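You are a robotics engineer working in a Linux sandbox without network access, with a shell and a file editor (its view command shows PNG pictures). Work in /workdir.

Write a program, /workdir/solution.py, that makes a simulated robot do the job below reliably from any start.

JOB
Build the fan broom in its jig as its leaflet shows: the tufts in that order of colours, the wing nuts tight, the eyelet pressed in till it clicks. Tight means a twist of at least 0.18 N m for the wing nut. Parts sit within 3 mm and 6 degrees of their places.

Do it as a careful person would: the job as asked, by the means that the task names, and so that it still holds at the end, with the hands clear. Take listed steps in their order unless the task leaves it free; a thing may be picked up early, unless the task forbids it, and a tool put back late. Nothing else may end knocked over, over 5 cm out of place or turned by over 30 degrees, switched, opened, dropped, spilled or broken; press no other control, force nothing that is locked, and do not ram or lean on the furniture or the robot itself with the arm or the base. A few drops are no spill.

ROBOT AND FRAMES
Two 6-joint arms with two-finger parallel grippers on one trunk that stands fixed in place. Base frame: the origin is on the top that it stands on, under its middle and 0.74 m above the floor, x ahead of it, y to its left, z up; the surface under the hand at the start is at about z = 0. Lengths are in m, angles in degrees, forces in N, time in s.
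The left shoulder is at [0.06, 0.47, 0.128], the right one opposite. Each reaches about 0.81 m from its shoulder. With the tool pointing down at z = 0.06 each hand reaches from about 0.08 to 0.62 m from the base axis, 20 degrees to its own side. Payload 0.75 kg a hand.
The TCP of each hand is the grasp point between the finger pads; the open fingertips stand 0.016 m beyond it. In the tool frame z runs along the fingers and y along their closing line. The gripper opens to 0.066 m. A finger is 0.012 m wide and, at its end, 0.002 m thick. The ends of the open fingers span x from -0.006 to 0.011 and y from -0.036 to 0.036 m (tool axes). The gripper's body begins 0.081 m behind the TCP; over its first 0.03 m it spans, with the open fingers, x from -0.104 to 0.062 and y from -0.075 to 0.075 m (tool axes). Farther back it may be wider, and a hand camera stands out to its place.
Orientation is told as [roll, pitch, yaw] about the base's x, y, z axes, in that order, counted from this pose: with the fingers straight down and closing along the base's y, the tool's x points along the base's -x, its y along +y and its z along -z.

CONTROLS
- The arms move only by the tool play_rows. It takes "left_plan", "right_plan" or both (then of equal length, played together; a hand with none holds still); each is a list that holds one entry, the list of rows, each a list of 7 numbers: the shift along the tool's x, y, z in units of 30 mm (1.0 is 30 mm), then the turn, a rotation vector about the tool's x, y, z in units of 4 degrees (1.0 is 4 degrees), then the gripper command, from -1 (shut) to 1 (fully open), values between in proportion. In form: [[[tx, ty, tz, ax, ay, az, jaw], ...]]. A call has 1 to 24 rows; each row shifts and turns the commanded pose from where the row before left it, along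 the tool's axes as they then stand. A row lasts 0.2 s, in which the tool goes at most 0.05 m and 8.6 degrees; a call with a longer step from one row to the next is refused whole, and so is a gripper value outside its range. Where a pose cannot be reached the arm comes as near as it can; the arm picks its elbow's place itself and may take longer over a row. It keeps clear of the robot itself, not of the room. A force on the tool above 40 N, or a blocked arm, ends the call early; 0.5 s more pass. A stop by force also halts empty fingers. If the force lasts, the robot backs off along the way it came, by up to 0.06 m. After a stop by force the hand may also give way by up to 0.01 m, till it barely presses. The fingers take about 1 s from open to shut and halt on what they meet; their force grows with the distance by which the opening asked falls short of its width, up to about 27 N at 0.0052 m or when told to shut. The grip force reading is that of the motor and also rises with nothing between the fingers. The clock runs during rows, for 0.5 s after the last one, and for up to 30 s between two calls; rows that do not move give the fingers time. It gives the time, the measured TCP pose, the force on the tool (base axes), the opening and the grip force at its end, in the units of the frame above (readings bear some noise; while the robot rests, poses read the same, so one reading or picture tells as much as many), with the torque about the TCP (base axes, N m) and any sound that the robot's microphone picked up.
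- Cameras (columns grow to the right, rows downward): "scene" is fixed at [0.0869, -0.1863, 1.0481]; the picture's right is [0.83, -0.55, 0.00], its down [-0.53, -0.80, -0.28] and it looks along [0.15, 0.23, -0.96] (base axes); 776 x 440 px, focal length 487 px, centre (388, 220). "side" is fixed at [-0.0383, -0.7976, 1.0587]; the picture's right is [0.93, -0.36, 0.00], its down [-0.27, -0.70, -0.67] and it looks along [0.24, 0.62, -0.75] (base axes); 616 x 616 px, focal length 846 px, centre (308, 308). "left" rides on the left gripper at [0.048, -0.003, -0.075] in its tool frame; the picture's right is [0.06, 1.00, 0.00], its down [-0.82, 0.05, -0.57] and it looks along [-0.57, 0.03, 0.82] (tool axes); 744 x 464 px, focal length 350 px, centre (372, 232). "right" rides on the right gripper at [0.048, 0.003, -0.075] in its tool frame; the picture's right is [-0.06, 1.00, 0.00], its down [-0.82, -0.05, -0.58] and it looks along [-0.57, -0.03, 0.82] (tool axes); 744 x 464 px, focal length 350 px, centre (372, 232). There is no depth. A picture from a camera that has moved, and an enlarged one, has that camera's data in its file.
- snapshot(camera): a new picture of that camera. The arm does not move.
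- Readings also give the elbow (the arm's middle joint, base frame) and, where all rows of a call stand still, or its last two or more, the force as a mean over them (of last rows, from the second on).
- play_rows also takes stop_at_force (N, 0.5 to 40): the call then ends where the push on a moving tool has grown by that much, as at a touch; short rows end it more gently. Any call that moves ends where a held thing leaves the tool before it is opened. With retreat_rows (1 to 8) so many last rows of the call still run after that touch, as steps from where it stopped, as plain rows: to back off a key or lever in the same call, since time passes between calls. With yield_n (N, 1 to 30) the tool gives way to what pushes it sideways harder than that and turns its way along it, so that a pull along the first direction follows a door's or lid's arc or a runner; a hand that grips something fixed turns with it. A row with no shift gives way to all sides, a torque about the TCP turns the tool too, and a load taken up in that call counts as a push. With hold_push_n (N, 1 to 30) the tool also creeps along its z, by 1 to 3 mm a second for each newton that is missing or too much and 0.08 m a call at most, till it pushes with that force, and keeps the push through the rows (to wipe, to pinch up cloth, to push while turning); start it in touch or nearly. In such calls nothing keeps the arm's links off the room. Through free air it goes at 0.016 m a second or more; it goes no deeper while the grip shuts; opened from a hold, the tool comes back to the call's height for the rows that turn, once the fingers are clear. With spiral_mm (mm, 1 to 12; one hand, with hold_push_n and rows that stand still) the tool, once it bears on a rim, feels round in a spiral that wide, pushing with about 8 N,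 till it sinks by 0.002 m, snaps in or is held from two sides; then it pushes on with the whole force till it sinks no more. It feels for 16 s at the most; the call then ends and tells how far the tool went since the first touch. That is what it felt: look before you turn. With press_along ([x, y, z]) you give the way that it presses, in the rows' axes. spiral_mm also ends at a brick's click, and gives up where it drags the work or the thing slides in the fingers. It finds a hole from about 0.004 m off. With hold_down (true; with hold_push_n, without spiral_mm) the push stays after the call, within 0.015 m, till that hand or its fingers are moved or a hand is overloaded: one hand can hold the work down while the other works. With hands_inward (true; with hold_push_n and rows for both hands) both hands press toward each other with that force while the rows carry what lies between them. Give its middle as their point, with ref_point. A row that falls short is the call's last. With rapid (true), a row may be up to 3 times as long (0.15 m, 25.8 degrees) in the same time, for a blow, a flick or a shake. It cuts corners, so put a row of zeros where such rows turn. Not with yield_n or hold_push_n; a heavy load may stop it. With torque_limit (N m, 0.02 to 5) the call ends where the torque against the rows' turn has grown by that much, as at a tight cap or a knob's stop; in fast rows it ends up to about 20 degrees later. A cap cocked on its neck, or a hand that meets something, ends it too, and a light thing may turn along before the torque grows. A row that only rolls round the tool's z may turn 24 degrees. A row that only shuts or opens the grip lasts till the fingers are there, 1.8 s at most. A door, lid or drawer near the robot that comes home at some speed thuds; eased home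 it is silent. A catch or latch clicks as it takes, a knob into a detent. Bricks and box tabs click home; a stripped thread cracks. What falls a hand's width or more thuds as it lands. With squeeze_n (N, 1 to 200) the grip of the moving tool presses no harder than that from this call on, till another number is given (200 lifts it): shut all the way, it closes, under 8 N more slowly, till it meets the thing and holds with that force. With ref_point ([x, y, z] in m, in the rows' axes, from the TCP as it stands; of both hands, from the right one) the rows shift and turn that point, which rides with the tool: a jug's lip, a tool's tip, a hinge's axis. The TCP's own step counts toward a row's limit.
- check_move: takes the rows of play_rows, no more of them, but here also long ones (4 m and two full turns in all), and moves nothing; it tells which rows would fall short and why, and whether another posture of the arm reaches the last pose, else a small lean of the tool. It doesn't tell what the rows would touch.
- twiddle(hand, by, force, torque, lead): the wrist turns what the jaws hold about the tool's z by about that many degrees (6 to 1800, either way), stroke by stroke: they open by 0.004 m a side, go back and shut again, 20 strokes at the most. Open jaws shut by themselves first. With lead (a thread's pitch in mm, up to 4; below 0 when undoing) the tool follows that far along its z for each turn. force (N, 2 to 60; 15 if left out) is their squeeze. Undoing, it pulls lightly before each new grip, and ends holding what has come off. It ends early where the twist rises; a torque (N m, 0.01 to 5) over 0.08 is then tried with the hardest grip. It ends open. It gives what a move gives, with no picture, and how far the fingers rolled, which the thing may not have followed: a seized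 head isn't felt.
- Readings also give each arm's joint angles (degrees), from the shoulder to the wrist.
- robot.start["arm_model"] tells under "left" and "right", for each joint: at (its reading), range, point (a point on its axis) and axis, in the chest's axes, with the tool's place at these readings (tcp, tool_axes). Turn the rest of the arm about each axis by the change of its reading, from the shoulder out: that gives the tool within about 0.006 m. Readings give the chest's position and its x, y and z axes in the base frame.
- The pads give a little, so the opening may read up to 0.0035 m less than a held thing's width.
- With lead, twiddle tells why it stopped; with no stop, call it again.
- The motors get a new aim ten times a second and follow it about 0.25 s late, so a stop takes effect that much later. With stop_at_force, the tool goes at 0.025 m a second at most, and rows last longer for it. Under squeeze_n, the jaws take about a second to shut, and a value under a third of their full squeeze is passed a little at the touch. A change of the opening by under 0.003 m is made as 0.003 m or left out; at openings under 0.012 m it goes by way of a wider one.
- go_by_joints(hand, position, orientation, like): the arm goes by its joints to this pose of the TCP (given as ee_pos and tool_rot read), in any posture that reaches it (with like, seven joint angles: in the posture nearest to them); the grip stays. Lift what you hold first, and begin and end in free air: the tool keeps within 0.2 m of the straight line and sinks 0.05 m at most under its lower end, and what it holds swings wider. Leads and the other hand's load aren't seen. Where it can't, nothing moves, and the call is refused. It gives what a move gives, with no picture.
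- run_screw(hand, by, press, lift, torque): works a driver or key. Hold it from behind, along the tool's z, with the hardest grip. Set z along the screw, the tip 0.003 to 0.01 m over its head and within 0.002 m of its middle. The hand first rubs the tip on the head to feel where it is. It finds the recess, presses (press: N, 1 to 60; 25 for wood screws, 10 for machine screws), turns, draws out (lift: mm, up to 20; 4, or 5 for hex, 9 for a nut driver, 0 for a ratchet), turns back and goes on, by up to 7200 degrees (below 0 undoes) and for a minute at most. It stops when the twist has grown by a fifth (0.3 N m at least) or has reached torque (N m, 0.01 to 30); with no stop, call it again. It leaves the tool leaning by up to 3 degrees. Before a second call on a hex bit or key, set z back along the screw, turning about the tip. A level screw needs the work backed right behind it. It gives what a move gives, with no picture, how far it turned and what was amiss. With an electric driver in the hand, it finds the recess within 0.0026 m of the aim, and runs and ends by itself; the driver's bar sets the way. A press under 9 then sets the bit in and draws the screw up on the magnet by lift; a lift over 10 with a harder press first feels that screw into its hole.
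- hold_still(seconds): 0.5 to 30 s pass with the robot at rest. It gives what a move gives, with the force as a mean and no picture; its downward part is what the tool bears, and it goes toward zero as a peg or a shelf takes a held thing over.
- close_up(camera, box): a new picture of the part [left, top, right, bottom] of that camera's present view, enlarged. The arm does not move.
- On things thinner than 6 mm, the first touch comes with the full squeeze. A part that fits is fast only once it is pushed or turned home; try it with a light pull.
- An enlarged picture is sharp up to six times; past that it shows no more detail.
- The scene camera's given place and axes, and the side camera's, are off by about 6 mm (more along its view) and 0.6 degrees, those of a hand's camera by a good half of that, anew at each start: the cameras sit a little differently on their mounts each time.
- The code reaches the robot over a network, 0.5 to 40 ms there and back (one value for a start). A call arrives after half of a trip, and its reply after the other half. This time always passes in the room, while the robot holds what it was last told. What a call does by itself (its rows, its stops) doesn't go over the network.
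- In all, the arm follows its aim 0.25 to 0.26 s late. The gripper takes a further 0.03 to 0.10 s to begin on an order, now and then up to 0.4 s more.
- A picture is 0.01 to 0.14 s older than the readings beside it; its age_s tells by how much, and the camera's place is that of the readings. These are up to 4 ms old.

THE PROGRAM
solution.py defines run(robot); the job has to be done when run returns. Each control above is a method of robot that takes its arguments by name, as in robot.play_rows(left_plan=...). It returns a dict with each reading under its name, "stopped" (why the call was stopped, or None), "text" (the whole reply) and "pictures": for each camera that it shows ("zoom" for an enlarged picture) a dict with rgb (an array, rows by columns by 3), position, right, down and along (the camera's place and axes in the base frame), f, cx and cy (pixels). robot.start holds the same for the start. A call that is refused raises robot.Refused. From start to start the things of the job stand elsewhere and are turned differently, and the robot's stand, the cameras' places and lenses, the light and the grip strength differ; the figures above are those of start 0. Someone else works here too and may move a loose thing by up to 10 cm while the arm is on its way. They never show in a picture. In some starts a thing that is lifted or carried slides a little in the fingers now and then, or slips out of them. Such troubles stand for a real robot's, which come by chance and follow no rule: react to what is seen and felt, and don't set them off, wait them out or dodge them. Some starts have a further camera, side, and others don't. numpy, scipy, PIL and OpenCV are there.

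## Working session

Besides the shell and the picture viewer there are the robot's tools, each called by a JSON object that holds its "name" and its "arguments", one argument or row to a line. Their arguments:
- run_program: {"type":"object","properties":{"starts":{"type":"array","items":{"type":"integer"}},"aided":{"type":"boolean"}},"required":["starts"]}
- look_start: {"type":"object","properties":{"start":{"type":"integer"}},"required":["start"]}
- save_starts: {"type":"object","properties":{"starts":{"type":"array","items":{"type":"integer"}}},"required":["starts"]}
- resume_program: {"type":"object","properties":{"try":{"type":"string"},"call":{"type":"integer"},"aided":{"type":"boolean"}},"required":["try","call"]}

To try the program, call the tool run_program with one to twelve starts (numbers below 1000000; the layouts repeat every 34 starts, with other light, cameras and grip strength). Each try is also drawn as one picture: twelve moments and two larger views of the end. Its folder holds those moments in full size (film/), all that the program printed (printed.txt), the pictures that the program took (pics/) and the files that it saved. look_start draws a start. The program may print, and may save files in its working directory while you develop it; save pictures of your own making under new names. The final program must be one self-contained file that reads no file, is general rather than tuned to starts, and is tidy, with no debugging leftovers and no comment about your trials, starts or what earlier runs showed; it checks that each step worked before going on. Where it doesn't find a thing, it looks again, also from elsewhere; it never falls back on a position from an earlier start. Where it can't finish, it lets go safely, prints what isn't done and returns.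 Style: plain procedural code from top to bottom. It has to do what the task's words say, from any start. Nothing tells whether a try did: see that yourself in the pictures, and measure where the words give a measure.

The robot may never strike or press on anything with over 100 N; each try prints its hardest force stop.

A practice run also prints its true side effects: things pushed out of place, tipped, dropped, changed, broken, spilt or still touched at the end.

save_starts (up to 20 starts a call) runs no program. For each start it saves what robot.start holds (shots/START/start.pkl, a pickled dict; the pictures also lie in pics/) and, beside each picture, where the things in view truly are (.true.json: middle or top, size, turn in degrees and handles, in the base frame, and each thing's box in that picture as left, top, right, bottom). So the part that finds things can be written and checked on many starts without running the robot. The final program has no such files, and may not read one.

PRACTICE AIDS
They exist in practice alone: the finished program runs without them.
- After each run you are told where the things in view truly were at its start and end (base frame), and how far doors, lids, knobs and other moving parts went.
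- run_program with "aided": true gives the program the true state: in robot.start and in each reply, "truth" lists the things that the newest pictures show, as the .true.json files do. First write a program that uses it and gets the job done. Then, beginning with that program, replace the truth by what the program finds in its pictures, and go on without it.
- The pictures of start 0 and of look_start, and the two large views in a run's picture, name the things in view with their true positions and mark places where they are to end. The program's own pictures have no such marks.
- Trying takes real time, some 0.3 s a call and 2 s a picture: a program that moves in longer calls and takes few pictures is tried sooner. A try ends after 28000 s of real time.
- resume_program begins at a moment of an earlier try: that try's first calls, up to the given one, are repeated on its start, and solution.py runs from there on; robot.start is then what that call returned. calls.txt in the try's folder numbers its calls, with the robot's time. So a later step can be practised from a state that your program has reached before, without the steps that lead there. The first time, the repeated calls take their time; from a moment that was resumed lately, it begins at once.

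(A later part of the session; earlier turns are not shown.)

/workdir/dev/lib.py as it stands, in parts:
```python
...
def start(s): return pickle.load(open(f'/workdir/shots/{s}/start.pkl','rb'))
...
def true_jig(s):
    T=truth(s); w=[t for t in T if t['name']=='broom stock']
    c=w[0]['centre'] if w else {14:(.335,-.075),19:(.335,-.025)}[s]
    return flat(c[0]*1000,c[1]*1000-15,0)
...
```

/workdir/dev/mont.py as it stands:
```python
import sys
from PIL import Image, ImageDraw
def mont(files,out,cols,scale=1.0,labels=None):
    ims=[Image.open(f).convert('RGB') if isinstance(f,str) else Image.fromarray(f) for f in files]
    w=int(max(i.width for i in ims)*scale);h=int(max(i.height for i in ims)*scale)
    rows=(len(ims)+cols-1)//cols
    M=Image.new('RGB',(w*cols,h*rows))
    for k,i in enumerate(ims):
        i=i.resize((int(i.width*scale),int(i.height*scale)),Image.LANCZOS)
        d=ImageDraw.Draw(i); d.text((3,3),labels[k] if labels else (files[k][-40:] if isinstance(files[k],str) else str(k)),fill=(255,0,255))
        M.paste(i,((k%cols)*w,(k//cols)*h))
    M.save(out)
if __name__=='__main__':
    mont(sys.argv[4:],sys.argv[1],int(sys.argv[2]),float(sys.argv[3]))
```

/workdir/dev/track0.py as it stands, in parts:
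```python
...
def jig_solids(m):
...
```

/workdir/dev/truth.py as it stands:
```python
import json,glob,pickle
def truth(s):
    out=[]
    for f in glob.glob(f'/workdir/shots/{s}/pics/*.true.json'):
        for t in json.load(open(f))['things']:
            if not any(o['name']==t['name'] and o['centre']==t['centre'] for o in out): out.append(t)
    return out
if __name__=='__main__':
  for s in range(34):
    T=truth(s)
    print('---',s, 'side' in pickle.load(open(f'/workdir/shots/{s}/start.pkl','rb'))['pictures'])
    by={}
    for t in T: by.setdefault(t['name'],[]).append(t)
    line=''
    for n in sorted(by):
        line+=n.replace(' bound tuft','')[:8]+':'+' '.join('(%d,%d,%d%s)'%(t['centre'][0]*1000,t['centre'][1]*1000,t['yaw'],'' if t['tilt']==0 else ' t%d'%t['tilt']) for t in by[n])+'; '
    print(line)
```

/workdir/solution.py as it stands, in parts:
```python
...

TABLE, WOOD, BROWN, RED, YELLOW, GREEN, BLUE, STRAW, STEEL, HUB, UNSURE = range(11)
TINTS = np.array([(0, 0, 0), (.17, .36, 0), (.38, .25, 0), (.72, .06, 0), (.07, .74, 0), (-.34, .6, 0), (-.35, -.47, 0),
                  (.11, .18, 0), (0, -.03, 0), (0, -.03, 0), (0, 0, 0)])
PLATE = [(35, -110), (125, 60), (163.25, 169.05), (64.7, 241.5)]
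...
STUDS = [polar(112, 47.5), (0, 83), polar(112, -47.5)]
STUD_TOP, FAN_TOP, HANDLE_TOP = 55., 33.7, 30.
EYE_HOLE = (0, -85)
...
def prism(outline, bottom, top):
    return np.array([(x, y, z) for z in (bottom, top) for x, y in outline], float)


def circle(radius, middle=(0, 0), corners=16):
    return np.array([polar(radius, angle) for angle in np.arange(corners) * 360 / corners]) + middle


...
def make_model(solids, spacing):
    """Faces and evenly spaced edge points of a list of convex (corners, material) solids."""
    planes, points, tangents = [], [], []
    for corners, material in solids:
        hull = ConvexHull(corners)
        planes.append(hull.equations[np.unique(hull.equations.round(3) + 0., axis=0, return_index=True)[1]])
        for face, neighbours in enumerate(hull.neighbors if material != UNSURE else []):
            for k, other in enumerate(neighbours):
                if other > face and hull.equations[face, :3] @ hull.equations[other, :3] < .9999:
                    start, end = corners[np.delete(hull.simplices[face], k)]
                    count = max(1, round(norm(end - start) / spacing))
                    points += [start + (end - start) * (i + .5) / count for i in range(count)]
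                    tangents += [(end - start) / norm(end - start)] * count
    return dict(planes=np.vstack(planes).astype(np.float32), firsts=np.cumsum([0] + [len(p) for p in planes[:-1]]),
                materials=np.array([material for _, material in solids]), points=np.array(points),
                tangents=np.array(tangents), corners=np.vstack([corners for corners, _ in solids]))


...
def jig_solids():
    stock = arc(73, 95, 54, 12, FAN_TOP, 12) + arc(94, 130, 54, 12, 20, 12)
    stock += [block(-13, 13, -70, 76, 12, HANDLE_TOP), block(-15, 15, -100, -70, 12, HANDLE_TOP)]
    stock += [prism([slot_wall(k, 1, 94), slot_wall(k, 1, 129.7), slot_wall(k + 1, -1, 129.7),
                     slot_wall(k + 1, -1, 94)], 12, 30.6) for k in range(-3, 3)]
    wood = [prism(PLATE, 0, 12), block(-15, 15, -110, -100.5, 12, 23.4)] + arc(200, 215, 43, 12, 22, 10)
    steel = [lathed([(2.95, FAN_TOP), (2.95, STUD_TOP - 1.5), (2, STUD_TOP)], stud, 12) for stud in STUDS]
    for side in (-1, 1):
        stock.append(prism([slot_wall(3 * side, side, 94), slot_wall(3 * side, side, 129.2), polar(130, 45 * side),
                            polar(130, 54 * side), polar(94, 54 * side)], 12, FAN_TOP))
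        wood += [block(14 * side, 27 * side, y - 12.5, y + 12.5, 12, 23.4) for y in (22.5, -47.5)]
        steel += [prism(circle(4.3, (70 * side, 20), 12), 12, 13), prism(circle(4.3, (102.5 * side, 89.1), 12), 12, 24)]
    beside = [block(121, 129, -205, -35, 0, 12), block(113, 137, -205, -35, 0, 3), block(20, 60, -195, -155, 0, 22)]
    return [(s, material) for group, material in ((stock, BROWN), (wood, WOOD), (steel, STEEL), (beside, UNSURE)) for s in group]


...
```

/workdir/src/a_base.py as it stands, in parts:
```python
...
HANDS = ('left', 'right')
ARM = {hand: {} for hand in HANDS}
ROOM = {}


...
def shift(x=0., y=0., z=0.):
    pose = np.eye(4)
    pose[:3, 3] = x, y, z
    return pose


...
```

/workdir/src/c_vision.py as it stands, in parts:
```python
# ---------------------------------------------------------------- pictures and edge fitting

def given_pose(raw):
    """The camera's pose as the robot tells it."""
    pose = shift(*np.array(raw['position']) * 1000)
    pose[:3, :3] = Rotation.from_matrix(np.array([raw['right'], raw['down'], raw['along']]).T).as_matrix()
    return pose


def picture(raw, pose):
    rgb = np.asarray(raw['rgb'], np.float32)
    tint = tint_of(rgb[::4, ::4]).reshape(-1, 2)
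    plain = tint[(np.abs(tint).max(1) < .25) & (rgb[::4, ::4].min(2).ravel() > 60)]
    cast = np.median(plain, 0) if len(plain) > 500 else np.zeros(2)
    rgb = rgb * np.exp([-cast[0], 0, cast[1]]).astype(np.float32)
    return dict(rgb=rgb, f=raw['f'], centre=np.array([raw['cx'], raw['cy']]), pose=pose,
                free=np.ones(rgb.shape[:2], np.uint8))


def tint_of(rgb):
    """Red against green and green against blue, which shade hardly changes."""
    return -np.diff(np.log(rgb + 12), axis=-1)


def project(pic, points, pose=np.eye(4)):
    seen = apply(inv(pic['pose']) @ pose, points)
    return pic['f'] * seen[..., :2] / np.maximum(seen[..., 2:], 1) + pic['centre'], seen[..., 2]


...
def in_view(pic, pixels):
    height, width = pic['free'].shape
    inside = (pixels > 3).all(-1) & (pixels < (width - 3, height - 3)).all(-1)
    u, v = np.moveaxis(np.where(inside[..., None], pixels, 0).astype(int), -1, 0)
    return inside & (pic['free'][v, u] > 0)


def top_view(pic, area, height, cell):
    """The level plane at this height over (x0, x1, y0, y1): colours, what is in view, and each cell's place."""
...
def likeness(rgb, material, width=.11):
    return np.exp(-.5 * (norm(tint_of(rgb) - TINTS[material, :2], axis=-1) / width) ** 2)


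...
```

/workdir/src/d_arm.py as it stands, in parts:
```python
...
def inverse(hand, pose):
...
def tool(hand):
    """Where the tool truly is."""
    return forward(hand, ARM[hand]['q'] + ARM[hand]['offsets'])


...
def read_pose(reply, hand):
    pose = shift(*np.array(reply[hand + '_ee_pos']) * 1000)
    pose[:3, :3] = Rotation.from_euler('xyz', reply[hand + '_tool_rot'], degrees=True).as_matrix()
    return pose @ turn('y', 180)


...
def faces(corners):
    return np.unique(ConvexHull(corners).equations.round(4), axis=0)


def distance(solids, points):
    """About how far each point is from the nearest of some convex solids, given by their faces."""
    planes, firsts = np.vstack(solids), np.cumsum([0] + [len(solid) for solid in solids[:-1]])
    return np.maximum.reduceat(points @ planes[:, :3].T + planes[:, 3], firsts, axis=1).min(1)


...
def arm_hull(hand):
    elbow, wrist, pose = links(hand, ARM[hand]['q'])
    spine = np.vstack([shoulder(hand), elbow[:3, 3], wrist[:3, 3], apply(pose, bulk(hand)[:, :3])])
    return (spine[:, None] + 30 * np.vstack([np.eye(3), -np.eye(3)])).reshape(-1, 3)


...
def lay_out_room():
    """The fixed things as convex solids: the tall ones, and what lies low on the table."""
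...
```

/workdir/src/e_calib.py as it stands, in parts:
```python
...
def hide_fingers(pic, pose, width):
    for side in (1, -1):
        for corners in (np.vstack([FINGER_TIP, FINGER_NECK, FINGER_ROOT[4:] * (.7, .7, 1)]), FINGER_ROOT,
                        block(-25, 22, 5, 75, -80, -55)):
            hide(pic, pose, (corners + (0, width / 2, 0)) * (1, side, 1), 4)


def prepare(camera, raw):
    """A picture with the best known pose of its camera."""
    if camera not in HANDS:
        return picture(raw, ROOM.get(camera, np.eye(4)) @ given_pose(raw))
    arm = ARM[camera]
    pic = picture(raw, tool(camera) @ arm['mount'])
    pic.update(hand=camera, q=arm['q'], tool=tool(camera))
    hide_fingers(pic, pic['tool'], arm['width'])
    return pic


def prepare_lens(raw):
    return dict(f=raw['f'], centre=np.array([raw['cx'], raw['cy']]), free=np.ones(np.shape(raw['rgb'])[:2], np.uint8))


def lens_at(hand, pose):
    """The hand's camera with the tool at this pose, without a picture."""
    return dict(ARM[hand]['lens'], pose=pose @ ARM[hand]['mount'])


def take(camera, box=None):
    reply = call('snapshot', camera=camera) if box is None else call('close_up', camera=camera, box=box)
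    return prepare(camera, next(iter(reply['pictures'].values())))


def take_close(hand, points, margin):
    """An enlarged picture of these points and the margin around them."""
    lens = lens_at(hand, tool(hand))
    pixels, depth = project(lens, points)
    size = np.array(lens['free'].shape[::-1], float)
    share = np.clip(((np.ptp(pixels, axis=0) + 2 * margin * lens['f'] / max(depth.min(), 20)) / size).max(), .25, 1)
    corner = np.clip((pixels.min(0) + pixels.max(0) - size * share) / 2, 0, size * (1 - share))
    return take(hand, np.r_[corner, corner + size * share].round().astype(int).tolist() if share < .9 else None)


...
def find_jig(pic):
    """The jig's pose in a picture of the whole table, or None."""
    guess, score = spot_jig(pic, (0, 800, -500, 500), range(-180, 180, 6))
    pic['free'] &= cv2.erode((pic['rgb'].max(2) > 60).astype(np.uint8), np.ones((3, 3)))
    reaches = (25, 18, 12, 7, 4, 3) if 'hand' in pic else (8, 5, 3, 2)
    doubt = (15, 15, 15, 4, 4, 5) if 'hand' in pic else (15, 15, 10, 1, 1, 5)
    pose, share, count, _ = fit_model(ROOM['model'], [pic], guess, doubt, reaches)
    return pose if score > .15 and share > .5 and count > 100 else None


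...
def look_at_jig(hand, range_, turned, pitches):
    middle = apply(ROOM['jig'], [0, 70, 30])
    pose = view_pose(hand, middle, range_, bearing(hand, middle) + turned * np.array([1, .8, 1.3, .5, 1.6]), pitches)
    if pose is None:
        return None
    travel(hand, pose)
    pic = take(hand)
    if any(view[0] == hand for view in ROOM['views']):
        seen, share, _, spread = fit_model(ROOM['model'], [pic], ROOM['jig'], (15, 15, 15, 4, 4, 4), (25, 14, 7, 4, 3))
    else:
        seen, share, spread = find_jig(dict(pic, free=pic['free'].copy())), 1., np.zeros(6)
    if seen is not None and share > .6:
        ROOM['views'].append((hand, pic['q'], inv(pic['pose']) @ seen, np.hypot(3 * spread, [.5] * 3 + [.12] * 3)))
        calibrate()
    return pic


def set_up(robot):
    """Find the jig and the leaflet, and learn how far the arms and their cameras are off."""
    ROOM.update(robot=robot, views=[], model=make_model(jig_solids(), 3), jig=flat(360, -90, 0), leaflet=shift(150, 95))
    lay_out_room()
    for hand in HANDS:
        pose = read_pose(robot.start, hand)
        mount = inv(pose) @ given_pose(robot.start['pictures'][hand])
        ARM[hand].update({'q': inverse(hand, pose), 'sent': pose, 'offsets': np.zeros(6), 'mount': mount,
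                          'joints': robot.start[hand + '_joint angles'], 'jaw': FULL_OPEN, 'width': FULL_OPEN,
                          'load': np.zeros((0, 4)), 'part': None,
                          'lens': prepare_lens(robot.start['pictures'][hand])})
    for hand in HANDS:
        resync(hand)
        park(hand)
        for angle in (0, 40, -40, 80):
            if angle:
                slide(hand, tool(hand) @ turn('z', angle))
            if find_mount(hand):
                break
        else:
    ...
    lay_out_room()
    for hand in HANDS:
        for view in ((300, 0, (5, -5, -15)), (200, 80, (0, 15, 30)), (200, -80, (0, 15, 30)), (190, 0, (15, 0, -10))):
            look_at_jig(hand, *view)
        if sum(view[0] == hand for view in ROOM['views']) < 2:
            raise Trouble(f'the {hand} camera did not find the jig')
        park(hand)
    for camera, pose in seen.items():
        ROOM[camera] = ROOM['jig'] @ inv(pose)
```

View /workdir/viz/lay.png

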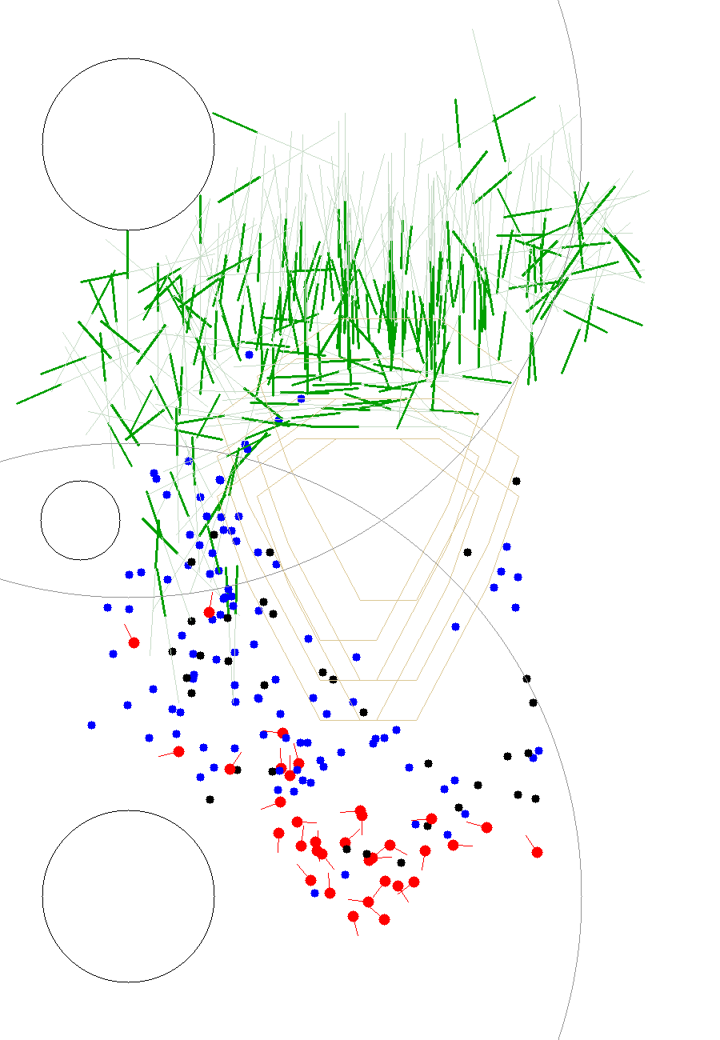

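```bash
cd /workdir && grep -v TRUTH runs/024_start11/printed.txt | cut -c1-190 | tail -52 | grep -v "roll -180" | head -48; python3 - <<'E'
import sys; sys.path.insert(0,'dev')
from truth import truth
import collections
c=collections.Counter((t['name'],t['centre'][1]<-.56) for s in range(34) for t in truth(s)); print(c)
E
sed -n 1,12p runs/024_start11/calls.txt | cut -c1-200; ls runs/024_start11
```

```text
[267 t349 p12] roll -12 went -11.0 F [0.4, -0.7, -1.6] T [0.04, 0.04, 0.0] w 0.0218 0.1 []
[271 t358 p12] roll 192 went 191.3 F [-1.3, -3.2, -1.5] T [-0.01, -0.09, 0.03] w 0.0222 0.9 []
[273 t359 p13] roll -12 went -11.3 F [-0.8, -3.9, -0.7] T [0.02, -0.08, 0.04] w 0.0218 0.0 []
[277 t367 p13] STOP stopped in row 9 (right hand): the torque grew by the amount asked; the commanded pose is now the measured one
[277 t367 p13] roll 192 went 135.2 F [0.6, 0.4, -0.3] T [0.15, 0.01, -0.03] w 0.0218 0.1 []
[278 t367 p14] CHECKPOINT seated
[279 t367 p14] roll -12 went -12.3 F [-0.2, -1.6, -1.3] T [0.05, 0.07, -0.05] w 0.0218 0.1 []
[283 t374 p14] STOP stopped in row 11 (right hand): the torque grew by the amount asked; the commanded pose is now the measured one
[283 t374 p14] roll 60 went 25.6 F [0.0, 0.7, 0.1] T [-0.15, 0.17, 0.04] w 0.0226 2.1 []
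[283 t374 p14] 0.1 q5 -58.0065265110683 stopped in row 11 (right hand): the torque grew by the amount asked; the commanded pose is now the measured one
[285 t375 p15] roll -10 went -9.7 F [0.1, 0.8, 0.4] T [-0.03, -0.02, 0.01] w 0.0218 0.0 []
[286 t377 p15] STOP stopped in row 6 (right hand): the torque grew by the amount asked; the commanded pose is now the measured one
[286 t377 p15] roll 60 went 11.3 F [0.3, 0.9, -1.0] T [-0.06, 0.14, 0.04] w 0.0222 1.2 []
[286 t377 p15] 0.15 q5 -56.44024931992262 stopped in row 6 (right hand): the torque grew by the amount asked; the commanded pose is now the measured one
[288 t378 p16] roll -10 went -9.8 F [0.6, 0.8, 0.9] T [-0.12, -0.03, 0.02] w 0.0218 0.0 []
[289 t380 p16] STOP stopped in row 7 (right hand): the torque grew by the amount asked; the commanded pose is now the measured one
[289 t380 p16] roll 60 went 11.9 F [0.3, -0.4, 0.5] T [-0.04, 0.04, 0.0] w 0.0222 2.0 []
[289 t380 p16] 0.2 q5 -54.2778038282308 stopped in row 7 (right hand): the torque grew by the amount asked; the commanded pose is now the measured one
[291 t380 p17] roll -10 went -9.8 F [-0.2, -0.4, -0.3] T [-0.01, -0.08, 0.02] w 0.0218 0.0 []
[292 t382 p17] STOP stopped in row 7 (right hand): the torque grew by the amount asked; the commanded pose is now the measured one
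[292 t382 p17] roll 60 went 13.0 F [0.7, 0.5, 0.1] T [0.1, 0.05, 0.0] w 0.0226 2.3 []
[292 t382 p17] 0.25 q5 -51.065945761253424 stopped in row 7 (right hand): the torque grew by the amount asked; the commanded pose is now the measured one
[294 t383 p18] roll -10 went -9.7 F [1.8, 3.4, 1.1] T [-0.13, 0.1, -0.02] w 0.0218 0.1 []
[295 t385 p18] STOP stopped in row 6 (right hand): the torque grew by the amount asked; the commanded pose is now the measured one
[295 t385 p18] roll 60 went 12.3 F [-0.4, -0.3, 0.4] T [0.07, 0.06, 0.07] w 0.023 3.7 []
[295 t385 p18] 0.3 q5 -48.548260228949125 stopped in row 6 (right hand): the torque grew by the amount asked; the commanded pose is now the measured one
[297 t386 p19] STOP stopped in row 1 (right hand): the held thing left the tool; the commanded pose is now the measured one
[297 t386 p19] roll -10 went -9.5 F [0.9, 3.9, 1.7] T [-0.21, 0.15, -0.05] w 0.0218 0.1 []
[298 t389 p19] STOP stopped in row 7 (right hand): the torque grew by the amount asked; the commanded pose is now the measured one
[298 t389 p19] roll 60 went 13.2 F [-0.2, -0.4, -1.0] T [0.07, 0.08, 0.06] w 0.0226 2.9 []
[298 t389 p19] 0.4 q5 -44.87752024104335 stopped in row 7 (right hand): the torque grew by the amount asked; the commanded pose is now the measured one
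[300 t390 p20] STOP stopped in row 1 (right hand): the held thing left the tool; the commanded pose is now the measured one
[300 t390 p20] roll -10 went -9.4 F [0.1, 1.8, 0.6] T [-0.03, 0.12, -0.06] w 0.0218 0.0 []
[301 t392 p20] STOP stopped in row 7 (right hand): the torque grew by the amount asked; the commanded pose is now the measured one
[301 t392 p20] roll 60 went 14.4 F [0.5, -0.3, -1.1] T [0.01, 0.05, 0.11] w 0.023 3.3 []
[301 t392 p20] 0.5 q5 -39.89133341421818 stopped in row 7 (right hand): the torque grew by the amount asked; the commanded pose is now the measured one
[303 t393 p21] STOP stopped in row 1 (right hand): the held thing left the tool; the commanded pose is now the measured one
[303 t393 p21] roll -10 went -9.5 F [0.6, 1.1, 0.3] T [-0.01, 0.05, -0.03] w 0.0218 0.0 []
[304 t396 p21] STOP stopped in row 13 (right hand): the torque grew by the amount asked; the commanded pose is now the measured one
[304 t396 p21] roll 60 went 27.0 F [0.7, 0.8, -1.2] T [-0.16, 0.17, 0.06] w 0.0234 3.3 []
[304 t396 p21] 0.6 q5 -22.428845648351015 stopped in row 13 (right hand): the torque grew by the amount asked; the commanded pose is now the measured one
[306 t397 p22] roll -10 went -9.5 F [0.1, 2.1, -0.1] T [-0.06, 0.1, 0.0] w 0.0222 0.0 []
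[307 t403 p22] roll 60 went 57.9 F [7.1, 7.5, -4.9] T [0.37, -0.07, 0.28] w 0.0211 0.0 []
[307 t403 p22] 0.8 q5 25.954821803721806 chest axes: [[1.0, 0.0, 0.0], [0.0, 1.0, 0.0], [0.0, 0.0, 1.0]]
[309 t403 p23] roll -10 went -6.7 F [4.9, 9.2, -4.0] T [0.25, -0.19, -0.26] w 0.0222 2.0 []
[310 t408 p23] roll 60 went 57.5 F [14.2, 11.7, 3.7] T [0.1, -0.08, 0.17] w 0.0207 0.2 []
[310 t408 p23] 1.0 q5 76.75434974422588 chest axes: [[1.0, 0.0, 0.0], [0.0, 1.0, 0.0], [0.0, 0.0, 1.0]]
[312 t409 p24] roll -10 went -8.7 F [11.4, 8.5, 0.4] T [-0.09, 0.04, 0.03] w 0.0199 0.1 []
Counter({('washer', False): 102, ('wing nut', False): 102, ('green bound tuft', False): 68, ('red bound tuft', False): 68, ('yellow bound tuft', False): 68, ('blue bound tuft', False): 34, ('clamp bar', False): 34, ('hanging eyelet', False): 34, ('broom stock', False): 32, ('top flange', True): 2})
1 0.8 s go_by_joints
2 3.7 s play_rows
3 3.8 s snapshot
4 4.5 s go_by_joints
5 6.7 s play_rows
6 6.7 s snapshot
7 6.8 s snapshot
8 6.8 s snapshot
9 12.5 s play_rows
10 13.2 s go_by_joints
11 13.2 s snapshot
12 18.2 s play_rows
calls.pkl
calls.txt
film
film.png
log.pkl
moments.pkl
pics
printed.txt
solution.py
state.pkl
```

```bash
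cd /workdir && cat > /tmp/sal.py <<'E'
exec(open('/workdir/dev/lib.py').read())
def offline_setup(s):
    st=start(s); ROOM.update(jig=true_jig(s),leaflet=shift(165,95),views=[],model=JM); lay_out_room()
    for hand in HANDS:
        pose=read_pose(st,hand); mount=inv(pose)@given_pose(st['pictures'][hand])
        ARM[hand].update(q=inverse(hand,pose),sent=pose,offsets=np.zeros(6),mount=mount,jaw=66.,width=66.,load=np.zeros((0,4)),part=None)
    return st
JM=make_model(jig_solids(),3)
def edge_field(rgb,seen,k=.04):
    light=np.log(cv2.GaussianBlur(rgb,(0,0),.6)+12)
    gy,gx=np.gradient(light,axis=(0,1))
    field=((gx+1j*gy)**2).sum(2)
    return field/(np.abs(field)+k*k)*cv2.erode(seen.astype(np.uint8),np.ones((3,3)))
def in_sight(pic,points):
    pixels,depth=project(pic,points); eye=pic['pose'][:3,3]
    solids=ROOM['tall']+[faces(arm_hull(h)) for h in HANDS if h!=pic.get('hand')]
    good=in_view(pic,pixels)&(depth>20)
    for share in (0,.05,.1,.2,.3,.45,.6):
        good[good]=distance(solids,points[good]+(eye-points[good])*share)>0
    return good
def standouts(pic,area,k,wd):
    rgb,seen,places=top_view(pic,area,9,2)
    field=edge_field(rgb,seen,k)*likeness(cv2.GaussianBlur(rgb,(0,0),1),STEEL,wd)
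    blur=lambda a:cv2.GaussianBlur(np.float32(a),(0,0),4)
    score=blur(np.abs(field))-np.hypot(blur(field.real),blur(field.imag))
    peaks=(score==cv2.dilate(score,np.ones((15,15))))&(score>.03)
    o=np.argsort(-score[peaks]); return places[peaks][o],score[peaks][o],score
if __name__=='__main__':
 for k,wd in ((.08,.1),(.15,.1),(.15,.06),(.25,.1)):
  ranks=[];sc=[];nb=[]
  for s in range(34):
    st=offline_setup(s); T=truth(s); raw=st['pictures']['scene']; pic=picture(raw,given_pose(raw))
    J=find_jig(dict(pic,free=pic['free'].copy())) if k==.08 else globals()['J%d'%s]; globals()['J%d'%s]=J
    if J is not None: pic['pose']=ROOM['jig']@inv(J)@pic['pose']
    P,S,im=standouts(pic,(-50,720,-570,620),k,wd)
    g=in_sight(pic,P)&(distance(ROOM['low'][1:],P)>0); P,S=P[g],S[g]
    used=np.zeros(len(P),bool)
    for t in T:
        if t['name'].split()[-1] not in('nut','washer','eyelet'): continue
        c=np.array(t['centre'])*1000
        if not in_sight(pic,c[None]+0.)[0]: continue
        d=norm(P[:,:2]-c[:2],axis=1); j=d.argmin()
        if d[j]<16: ranks.append(j); sc.append((round(float(S[j]),2),s,t['name'][:4])); used[j]=True
        else: ranks.append(99); sc.append((0,s,t['name'][:4]))
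    nb+=list(S[~used])
  print(k,wd,'n',len(ranks),'rank',np.percentile(ranks,[50,80,90,95,100]),'score',np.percentile([x[0] for x in sc],[2,5,10,50]),sorted(sc)[:5],'false/start >.06,.1,.15',[(np.array(nb)>x).sum()//34 for x in(.06,.1,.15)])
E
time python3 /tmp/sal.py
```

```text
0.08 0.1 n 185 rank [ 5.  16.  22.  28.6 99. ] score [0.   0.16 0.19 0.42] [(0, 22, 'hang'), (0, 24, 'hang'), (0, 24, 'wing'), (0, 26, 'wash'), (0, 26, 'wash')] false/start >.06,.1,.15 [np.int64(45), np.int64(33), np.int64(22)]
0.15 0.1 n 185 rank [ 6.  16.  21.6 28.8 99. ] score [0.   0.07 0.1  0.28] [(0, 22, 'hang'), (0, 24, 'hang'), (0, 24, 'wing'), (0, 25, 'wash'), (0, 26, 'wash')] false/start >.06,.1,.15 [np.int64(27), np.int64(17), np.int64(9)]
0.15 0.06 n 185 rank [ 6.  20.2 29.6 99.  99. ] score [0.   0.   0.04 0.2 ] [(0, 1, 'wash'), (0, 2, 'wash'), (0, 6, 'wash'), (0, 8, 'wash'), (0, 22, 'hang')] false/start >.06,.1,.15 [np.int64(20), np.int64(11), np.int64(6)]
0.25 0.1 n 185 rank [ 6.  17.  22.6 85.2 99. ] score [0.   0.01 0.05 0.18] [(0, 1, 'wing'), (0, 6, 'wash'), (0, 8, 'wash'), (0, 20, 'wash'), (0, 22, 'hang')] false/start >.06,.1,.15 [np.int64(16), np.int64(8), np.int64(4)]
real	0m41.628s
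user	0m42.937s
sys	0m1.454s
```

```bash
cd /workdir && cp -r src /tmp/src_old && python3 - <<'E'
import re
def sub(f,a,b,n=1):
    s=open(f).read(); assert s.count(a)>=1,(f,a); open(f,'w').write(s.replace(a,b) if n==0 else s.replace(a,b,n))
# models
f='src/b_models.py'
sub(f,"TABLE, WOOD, BROWN, RED, YELLOW, GREEN, BLUE, STRAW, STEEL, HUB, UNSURE = range(11)","TABLE, WOOD, BROWN, RED, YELLOW, GREEN, BLUE, STRAW, STEEL, HUB, HOLE, UNSURE = range(12)")
sub(f,"(0, -.03, 0), (0, -.03, 0), (0, 0, 0)])","(0, -.03, 0), (0, -.03, 0), (.38, .25, 0), (0, 0, 0)])")
sub(f,"STUD_TOP, FAN_TOP, HANDLE_TOP = 55., 33.7, 30.","STUD_TOP, CLAMP_TOP, FAN_TOP, HANDLE_TOP = 55., 42.7, 33.7, 30.")
sub(f,"planes, points, tangents = [], [], []","planes, points, tangents, owners = [], [], [], []")
sub(f,"""                    tangents += [(end - start) / norm(end - start)] * count
""","""                    tangents += [(end - start) / norm(end - start)] * count
                    owners += [material] * count
""")
sub(f,"""                tangents=np.array(tangents), corners=""","""                tangents=np.array(tangents), owners=np.array(owners), corners=""")
sub(f,"""    return [(s, material) for group, material in ((stock, BROWN), (wood, WOOD), (steel, STEEL), (beside, UNSURE)) for s in group]""",
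"""    hole = [prism(circle(6.5, EYE_HOLE, 24), 13, HANDLE_TOP + .02)]
    groups = (stock, BROWN), (wood, WOOD), (steel, STEEL), (hole, HOLE), (beside, UNSURE)
    return [(solid, material) for group, material in groups for solid in group]""")
# vision: colour cast kept per camera
f='src/c_vision.py'
sub(f,'''def picture(raw, pose):
    rgb = np.asarray(raw['rgb'], np.float32)
    tint = tint_of(rgb[::4, ::4]).reshape(-1, 2)
    plain = tint[(np.abs(tint).max(1) < .25) & (rgb[::4, ::4].min(2).ravel() > 60)]
    cast = np.median(plain, 0) if len(plain) > 500 else np.zeros(2)
    rgb = rgb * np.exp([-cast[0], 0, cast[1]]).astype(np.float32)
    return dict(rgb=rgb, f=raw['f'], centre=np.array([raw['cx'], raw['cy']]), pose=pose,
                free=np.ones(rgb.shape[:2], np.uint8))
''','''def lens_of(camera, raw):
    """A picture's camera data, without its colours."""
    return dict(camera=camera, f=raw['f'], centre=np.array([raw['cx'], raw['cy']]),
                free=np.ones(np.shape(raw['rgb'])[:2], np.uint8))


def white_balance(raw):
    """The gains that make the plain surfaces in a picture grey."""
    rgb = np.asarray(raw['rgb'], np.float32)[::4, ::4].reshape(-1, 3)
    tint = tint_of(rgb)
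    plain = tint[(np.abs(tint).max(1) < .25) & (rgb.min(1) > 60)]
    cast = np.median(plain, 0) if len(plain) > 500 else np.zeros(2)
    return np.exp([-cast[0], 0, cast[1]]).astype(np.float32)
''')
f='src/e_calib.py'
sub(f,'''    if camera not in HANDS:
        return picture(raw, ROOM.get(camera, np.eye(4)) @ given_pose(raw))
    arm = ARM[camera]
    pic = picture(raw, tool(camera) @ arm['mount'])
    pic.update(hand=camera, q=arm['q'], tool=tool(camera))
    hide_fingers(pic, pic['tool'], arm['width'])
    return pic


def prepare_lens(raw):
    return dict(f=raw['f'], centre=np.array([raw['cx'], raw['cy']]), free=np.ones(np.shape(raw['rgb'])[:2], np.uint8))


def lens_at(hand, pose):
    """The hand's camera with the tool at this pose, without a picture."""
    return dict(ARM[hand]['lens'], pose=pose @ ARM[hand]['mount'])
''','''    pic = dict(lens_of(camera, raw), rgb=np.asarray(raw['rgb'], np.float32) * CAMERA[camera]['gains'], pose=eye(camera))
    if camera in HANDS:
        pic['tool'] = tool(camera)
        hide_fingers(pic, pic['tool'], ARM[camera]['width'])
    return pic


def eye(camera):
    """The camera's present pose."""
    return tool(camera) @ ARM[camera]['mount'] if camera in HANDS else CAMERA[camera]['pose']
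''')
sub(f,'''def take_close(hand, points, margin):
    """An enlarged picture of these points and the margin around them."""
    lens = lens_at(hand, tool(hand))
''','''def take_close(camera, points, margin):
    """An enlarged picture of these points and the margin around them."""
    lens = dict(CAMERA[camera], pose=eye(camera))
''')
sub(f,"return take(hand, np.r_[corner","return take(camera, np.r_[corner")
sub(f,'''    reaches = (25, 18, 12, 7, 4, 3) if 'hand' in pic else (8, 5, 3, 2)
    doubt = (15, 15, 15, 4, 4, 5) if 'hand' in pic else (15, 15, 10, 1, 1, 5)''','''    reaches = (25, 18, 12, 7, 4, 3) if pic['camera'] in HANDS else (8, 5, 3, 2)
    doubt = (15, 15, 15, 4, 4, 5) if pic['camera'] in HANDS else (15, 15, 10, 1, 1, 5)''')
sub(f,"(hand, pic['q'], inv","(hand, ARM[hand]['q'], inv")
sub(f,'''                          'load': np.zeros((0, 4)), 'part': None,
                          'lens': prepare_lens(robot.start['pictures'][hand])})
''','''                          'load': np.zeros((0, 4)), 'part': None})
    for camera, raw in robot.start['pictures'].items():
        CAMERA[camera] = dict(lens_of(camera, raw), gains=white_balance(raw), pose=given_pose(raw))
''')
sub(f,"        ROOM[camera] = ROOM['jig'] @ inv(pose)","        CAMERA[camera]['pose'] = ROOM['jig'] @ inv(pose) @ CAMERA[camera]['pose']")
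sub(f,"ROOM.update(robot=robot, views=[],","ROOM.update(robot=robot, views=[], clicks=0, mistakes=[],")
sub('src/a_base.py',"ROOM = {}\n","CAMERA = {}\nROOM = {}\nPARTS = []\n")
sub('src/d_arm.py',"""    for hand in HANDS:
        if hand + '_ee_pos' in reply:""","""    ROOM['clicks'] += any(sound in reply.get('text', '') for sound in ('snap', 'click'))
    for hand in HANDS:
        if hand + '_ee_pos' in reply:""")
E
grep -n "snap" runs/027_start11/printed.txt | cut -c1-700 | head -3; python3 - <<'E'
import pickle
st=pickle.load(open('/workdir/shots/0/start.pkl','rb')); print(st['text'][:1500]); print(list(st))
E
```

```text
40:[168 t205 p16] ['t: 205.4', 'right_ee_pos: [0.3394, -0.2205, 0.0459]', 'right_tool_rot: [-1.3, 0.1, 44.4]', 'right_contact_force: [-6.4, -6.2, 33.2]', 'right_mean force: [-7.21, -6.41, 32.17]', 'right_ft_torque: [-0.28, 0.49, 0.01]', 'right_gripper_width: 0.0203', 'right_finger_force: 32.9', 'heard: snap']
t: 0.0
left_ee_pos: [0.3246, 0.264, 0.2516]
left_tool_rot: [0.5, 0.5, -0.1]
left_contact_force: [0.2, 0.6, 0.5]
left_ft_torque: [0.03, 0.04, -0.01]
left_gripper_width: 0.066
left_finger_force: 0.0
left_joint angles: [38.0, -3.9, 0.0, 90.1, -0.1, 94.6, 37.8]
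left_elbow: [0.0911, 0.446, 0.431]
right_ee_pos: [0.3421, -0.0877, 0.2241]
right_tool_rot: [-0.7, 0.6, 0.1]
right_contact_force: [0.7, -0.2, 0.3]
right_ft_torque: [-0.02, 0.04, -0.02]
right_gripper_width: 0.066
right_finger_force: 0.0
right_joint angles: [53.6, 25.4, 0.0, 54.9, 0.0, 100.6, 53.4]
right_elbow: [0.1681, -0.323, 0.3731]
chest position: [0.0, 0.0001, 0.1281]
chest axes: [[1.0, 0.0, 0.0], [0.0, 1.0, 0.0], [0.0, 0.0, 1.0]]
['stopped', 'text', 't', 'left_ee_pos', 'left_tool_rot', 'left_contact_force', 'left_ft_torque', 'left_gripper_width', 'left_finger_force', 'left_joint angles', 'left_elbow', 'right_ee_pos', 'right_tool_rot', 'right_contact_force', 'right_ft_torque', 'right_gripper_width', 'right_finger_force', 'right_joint angles', 'right_elbow', 'chest position', 'chest axes', 'pictures', 'arm_model']
```

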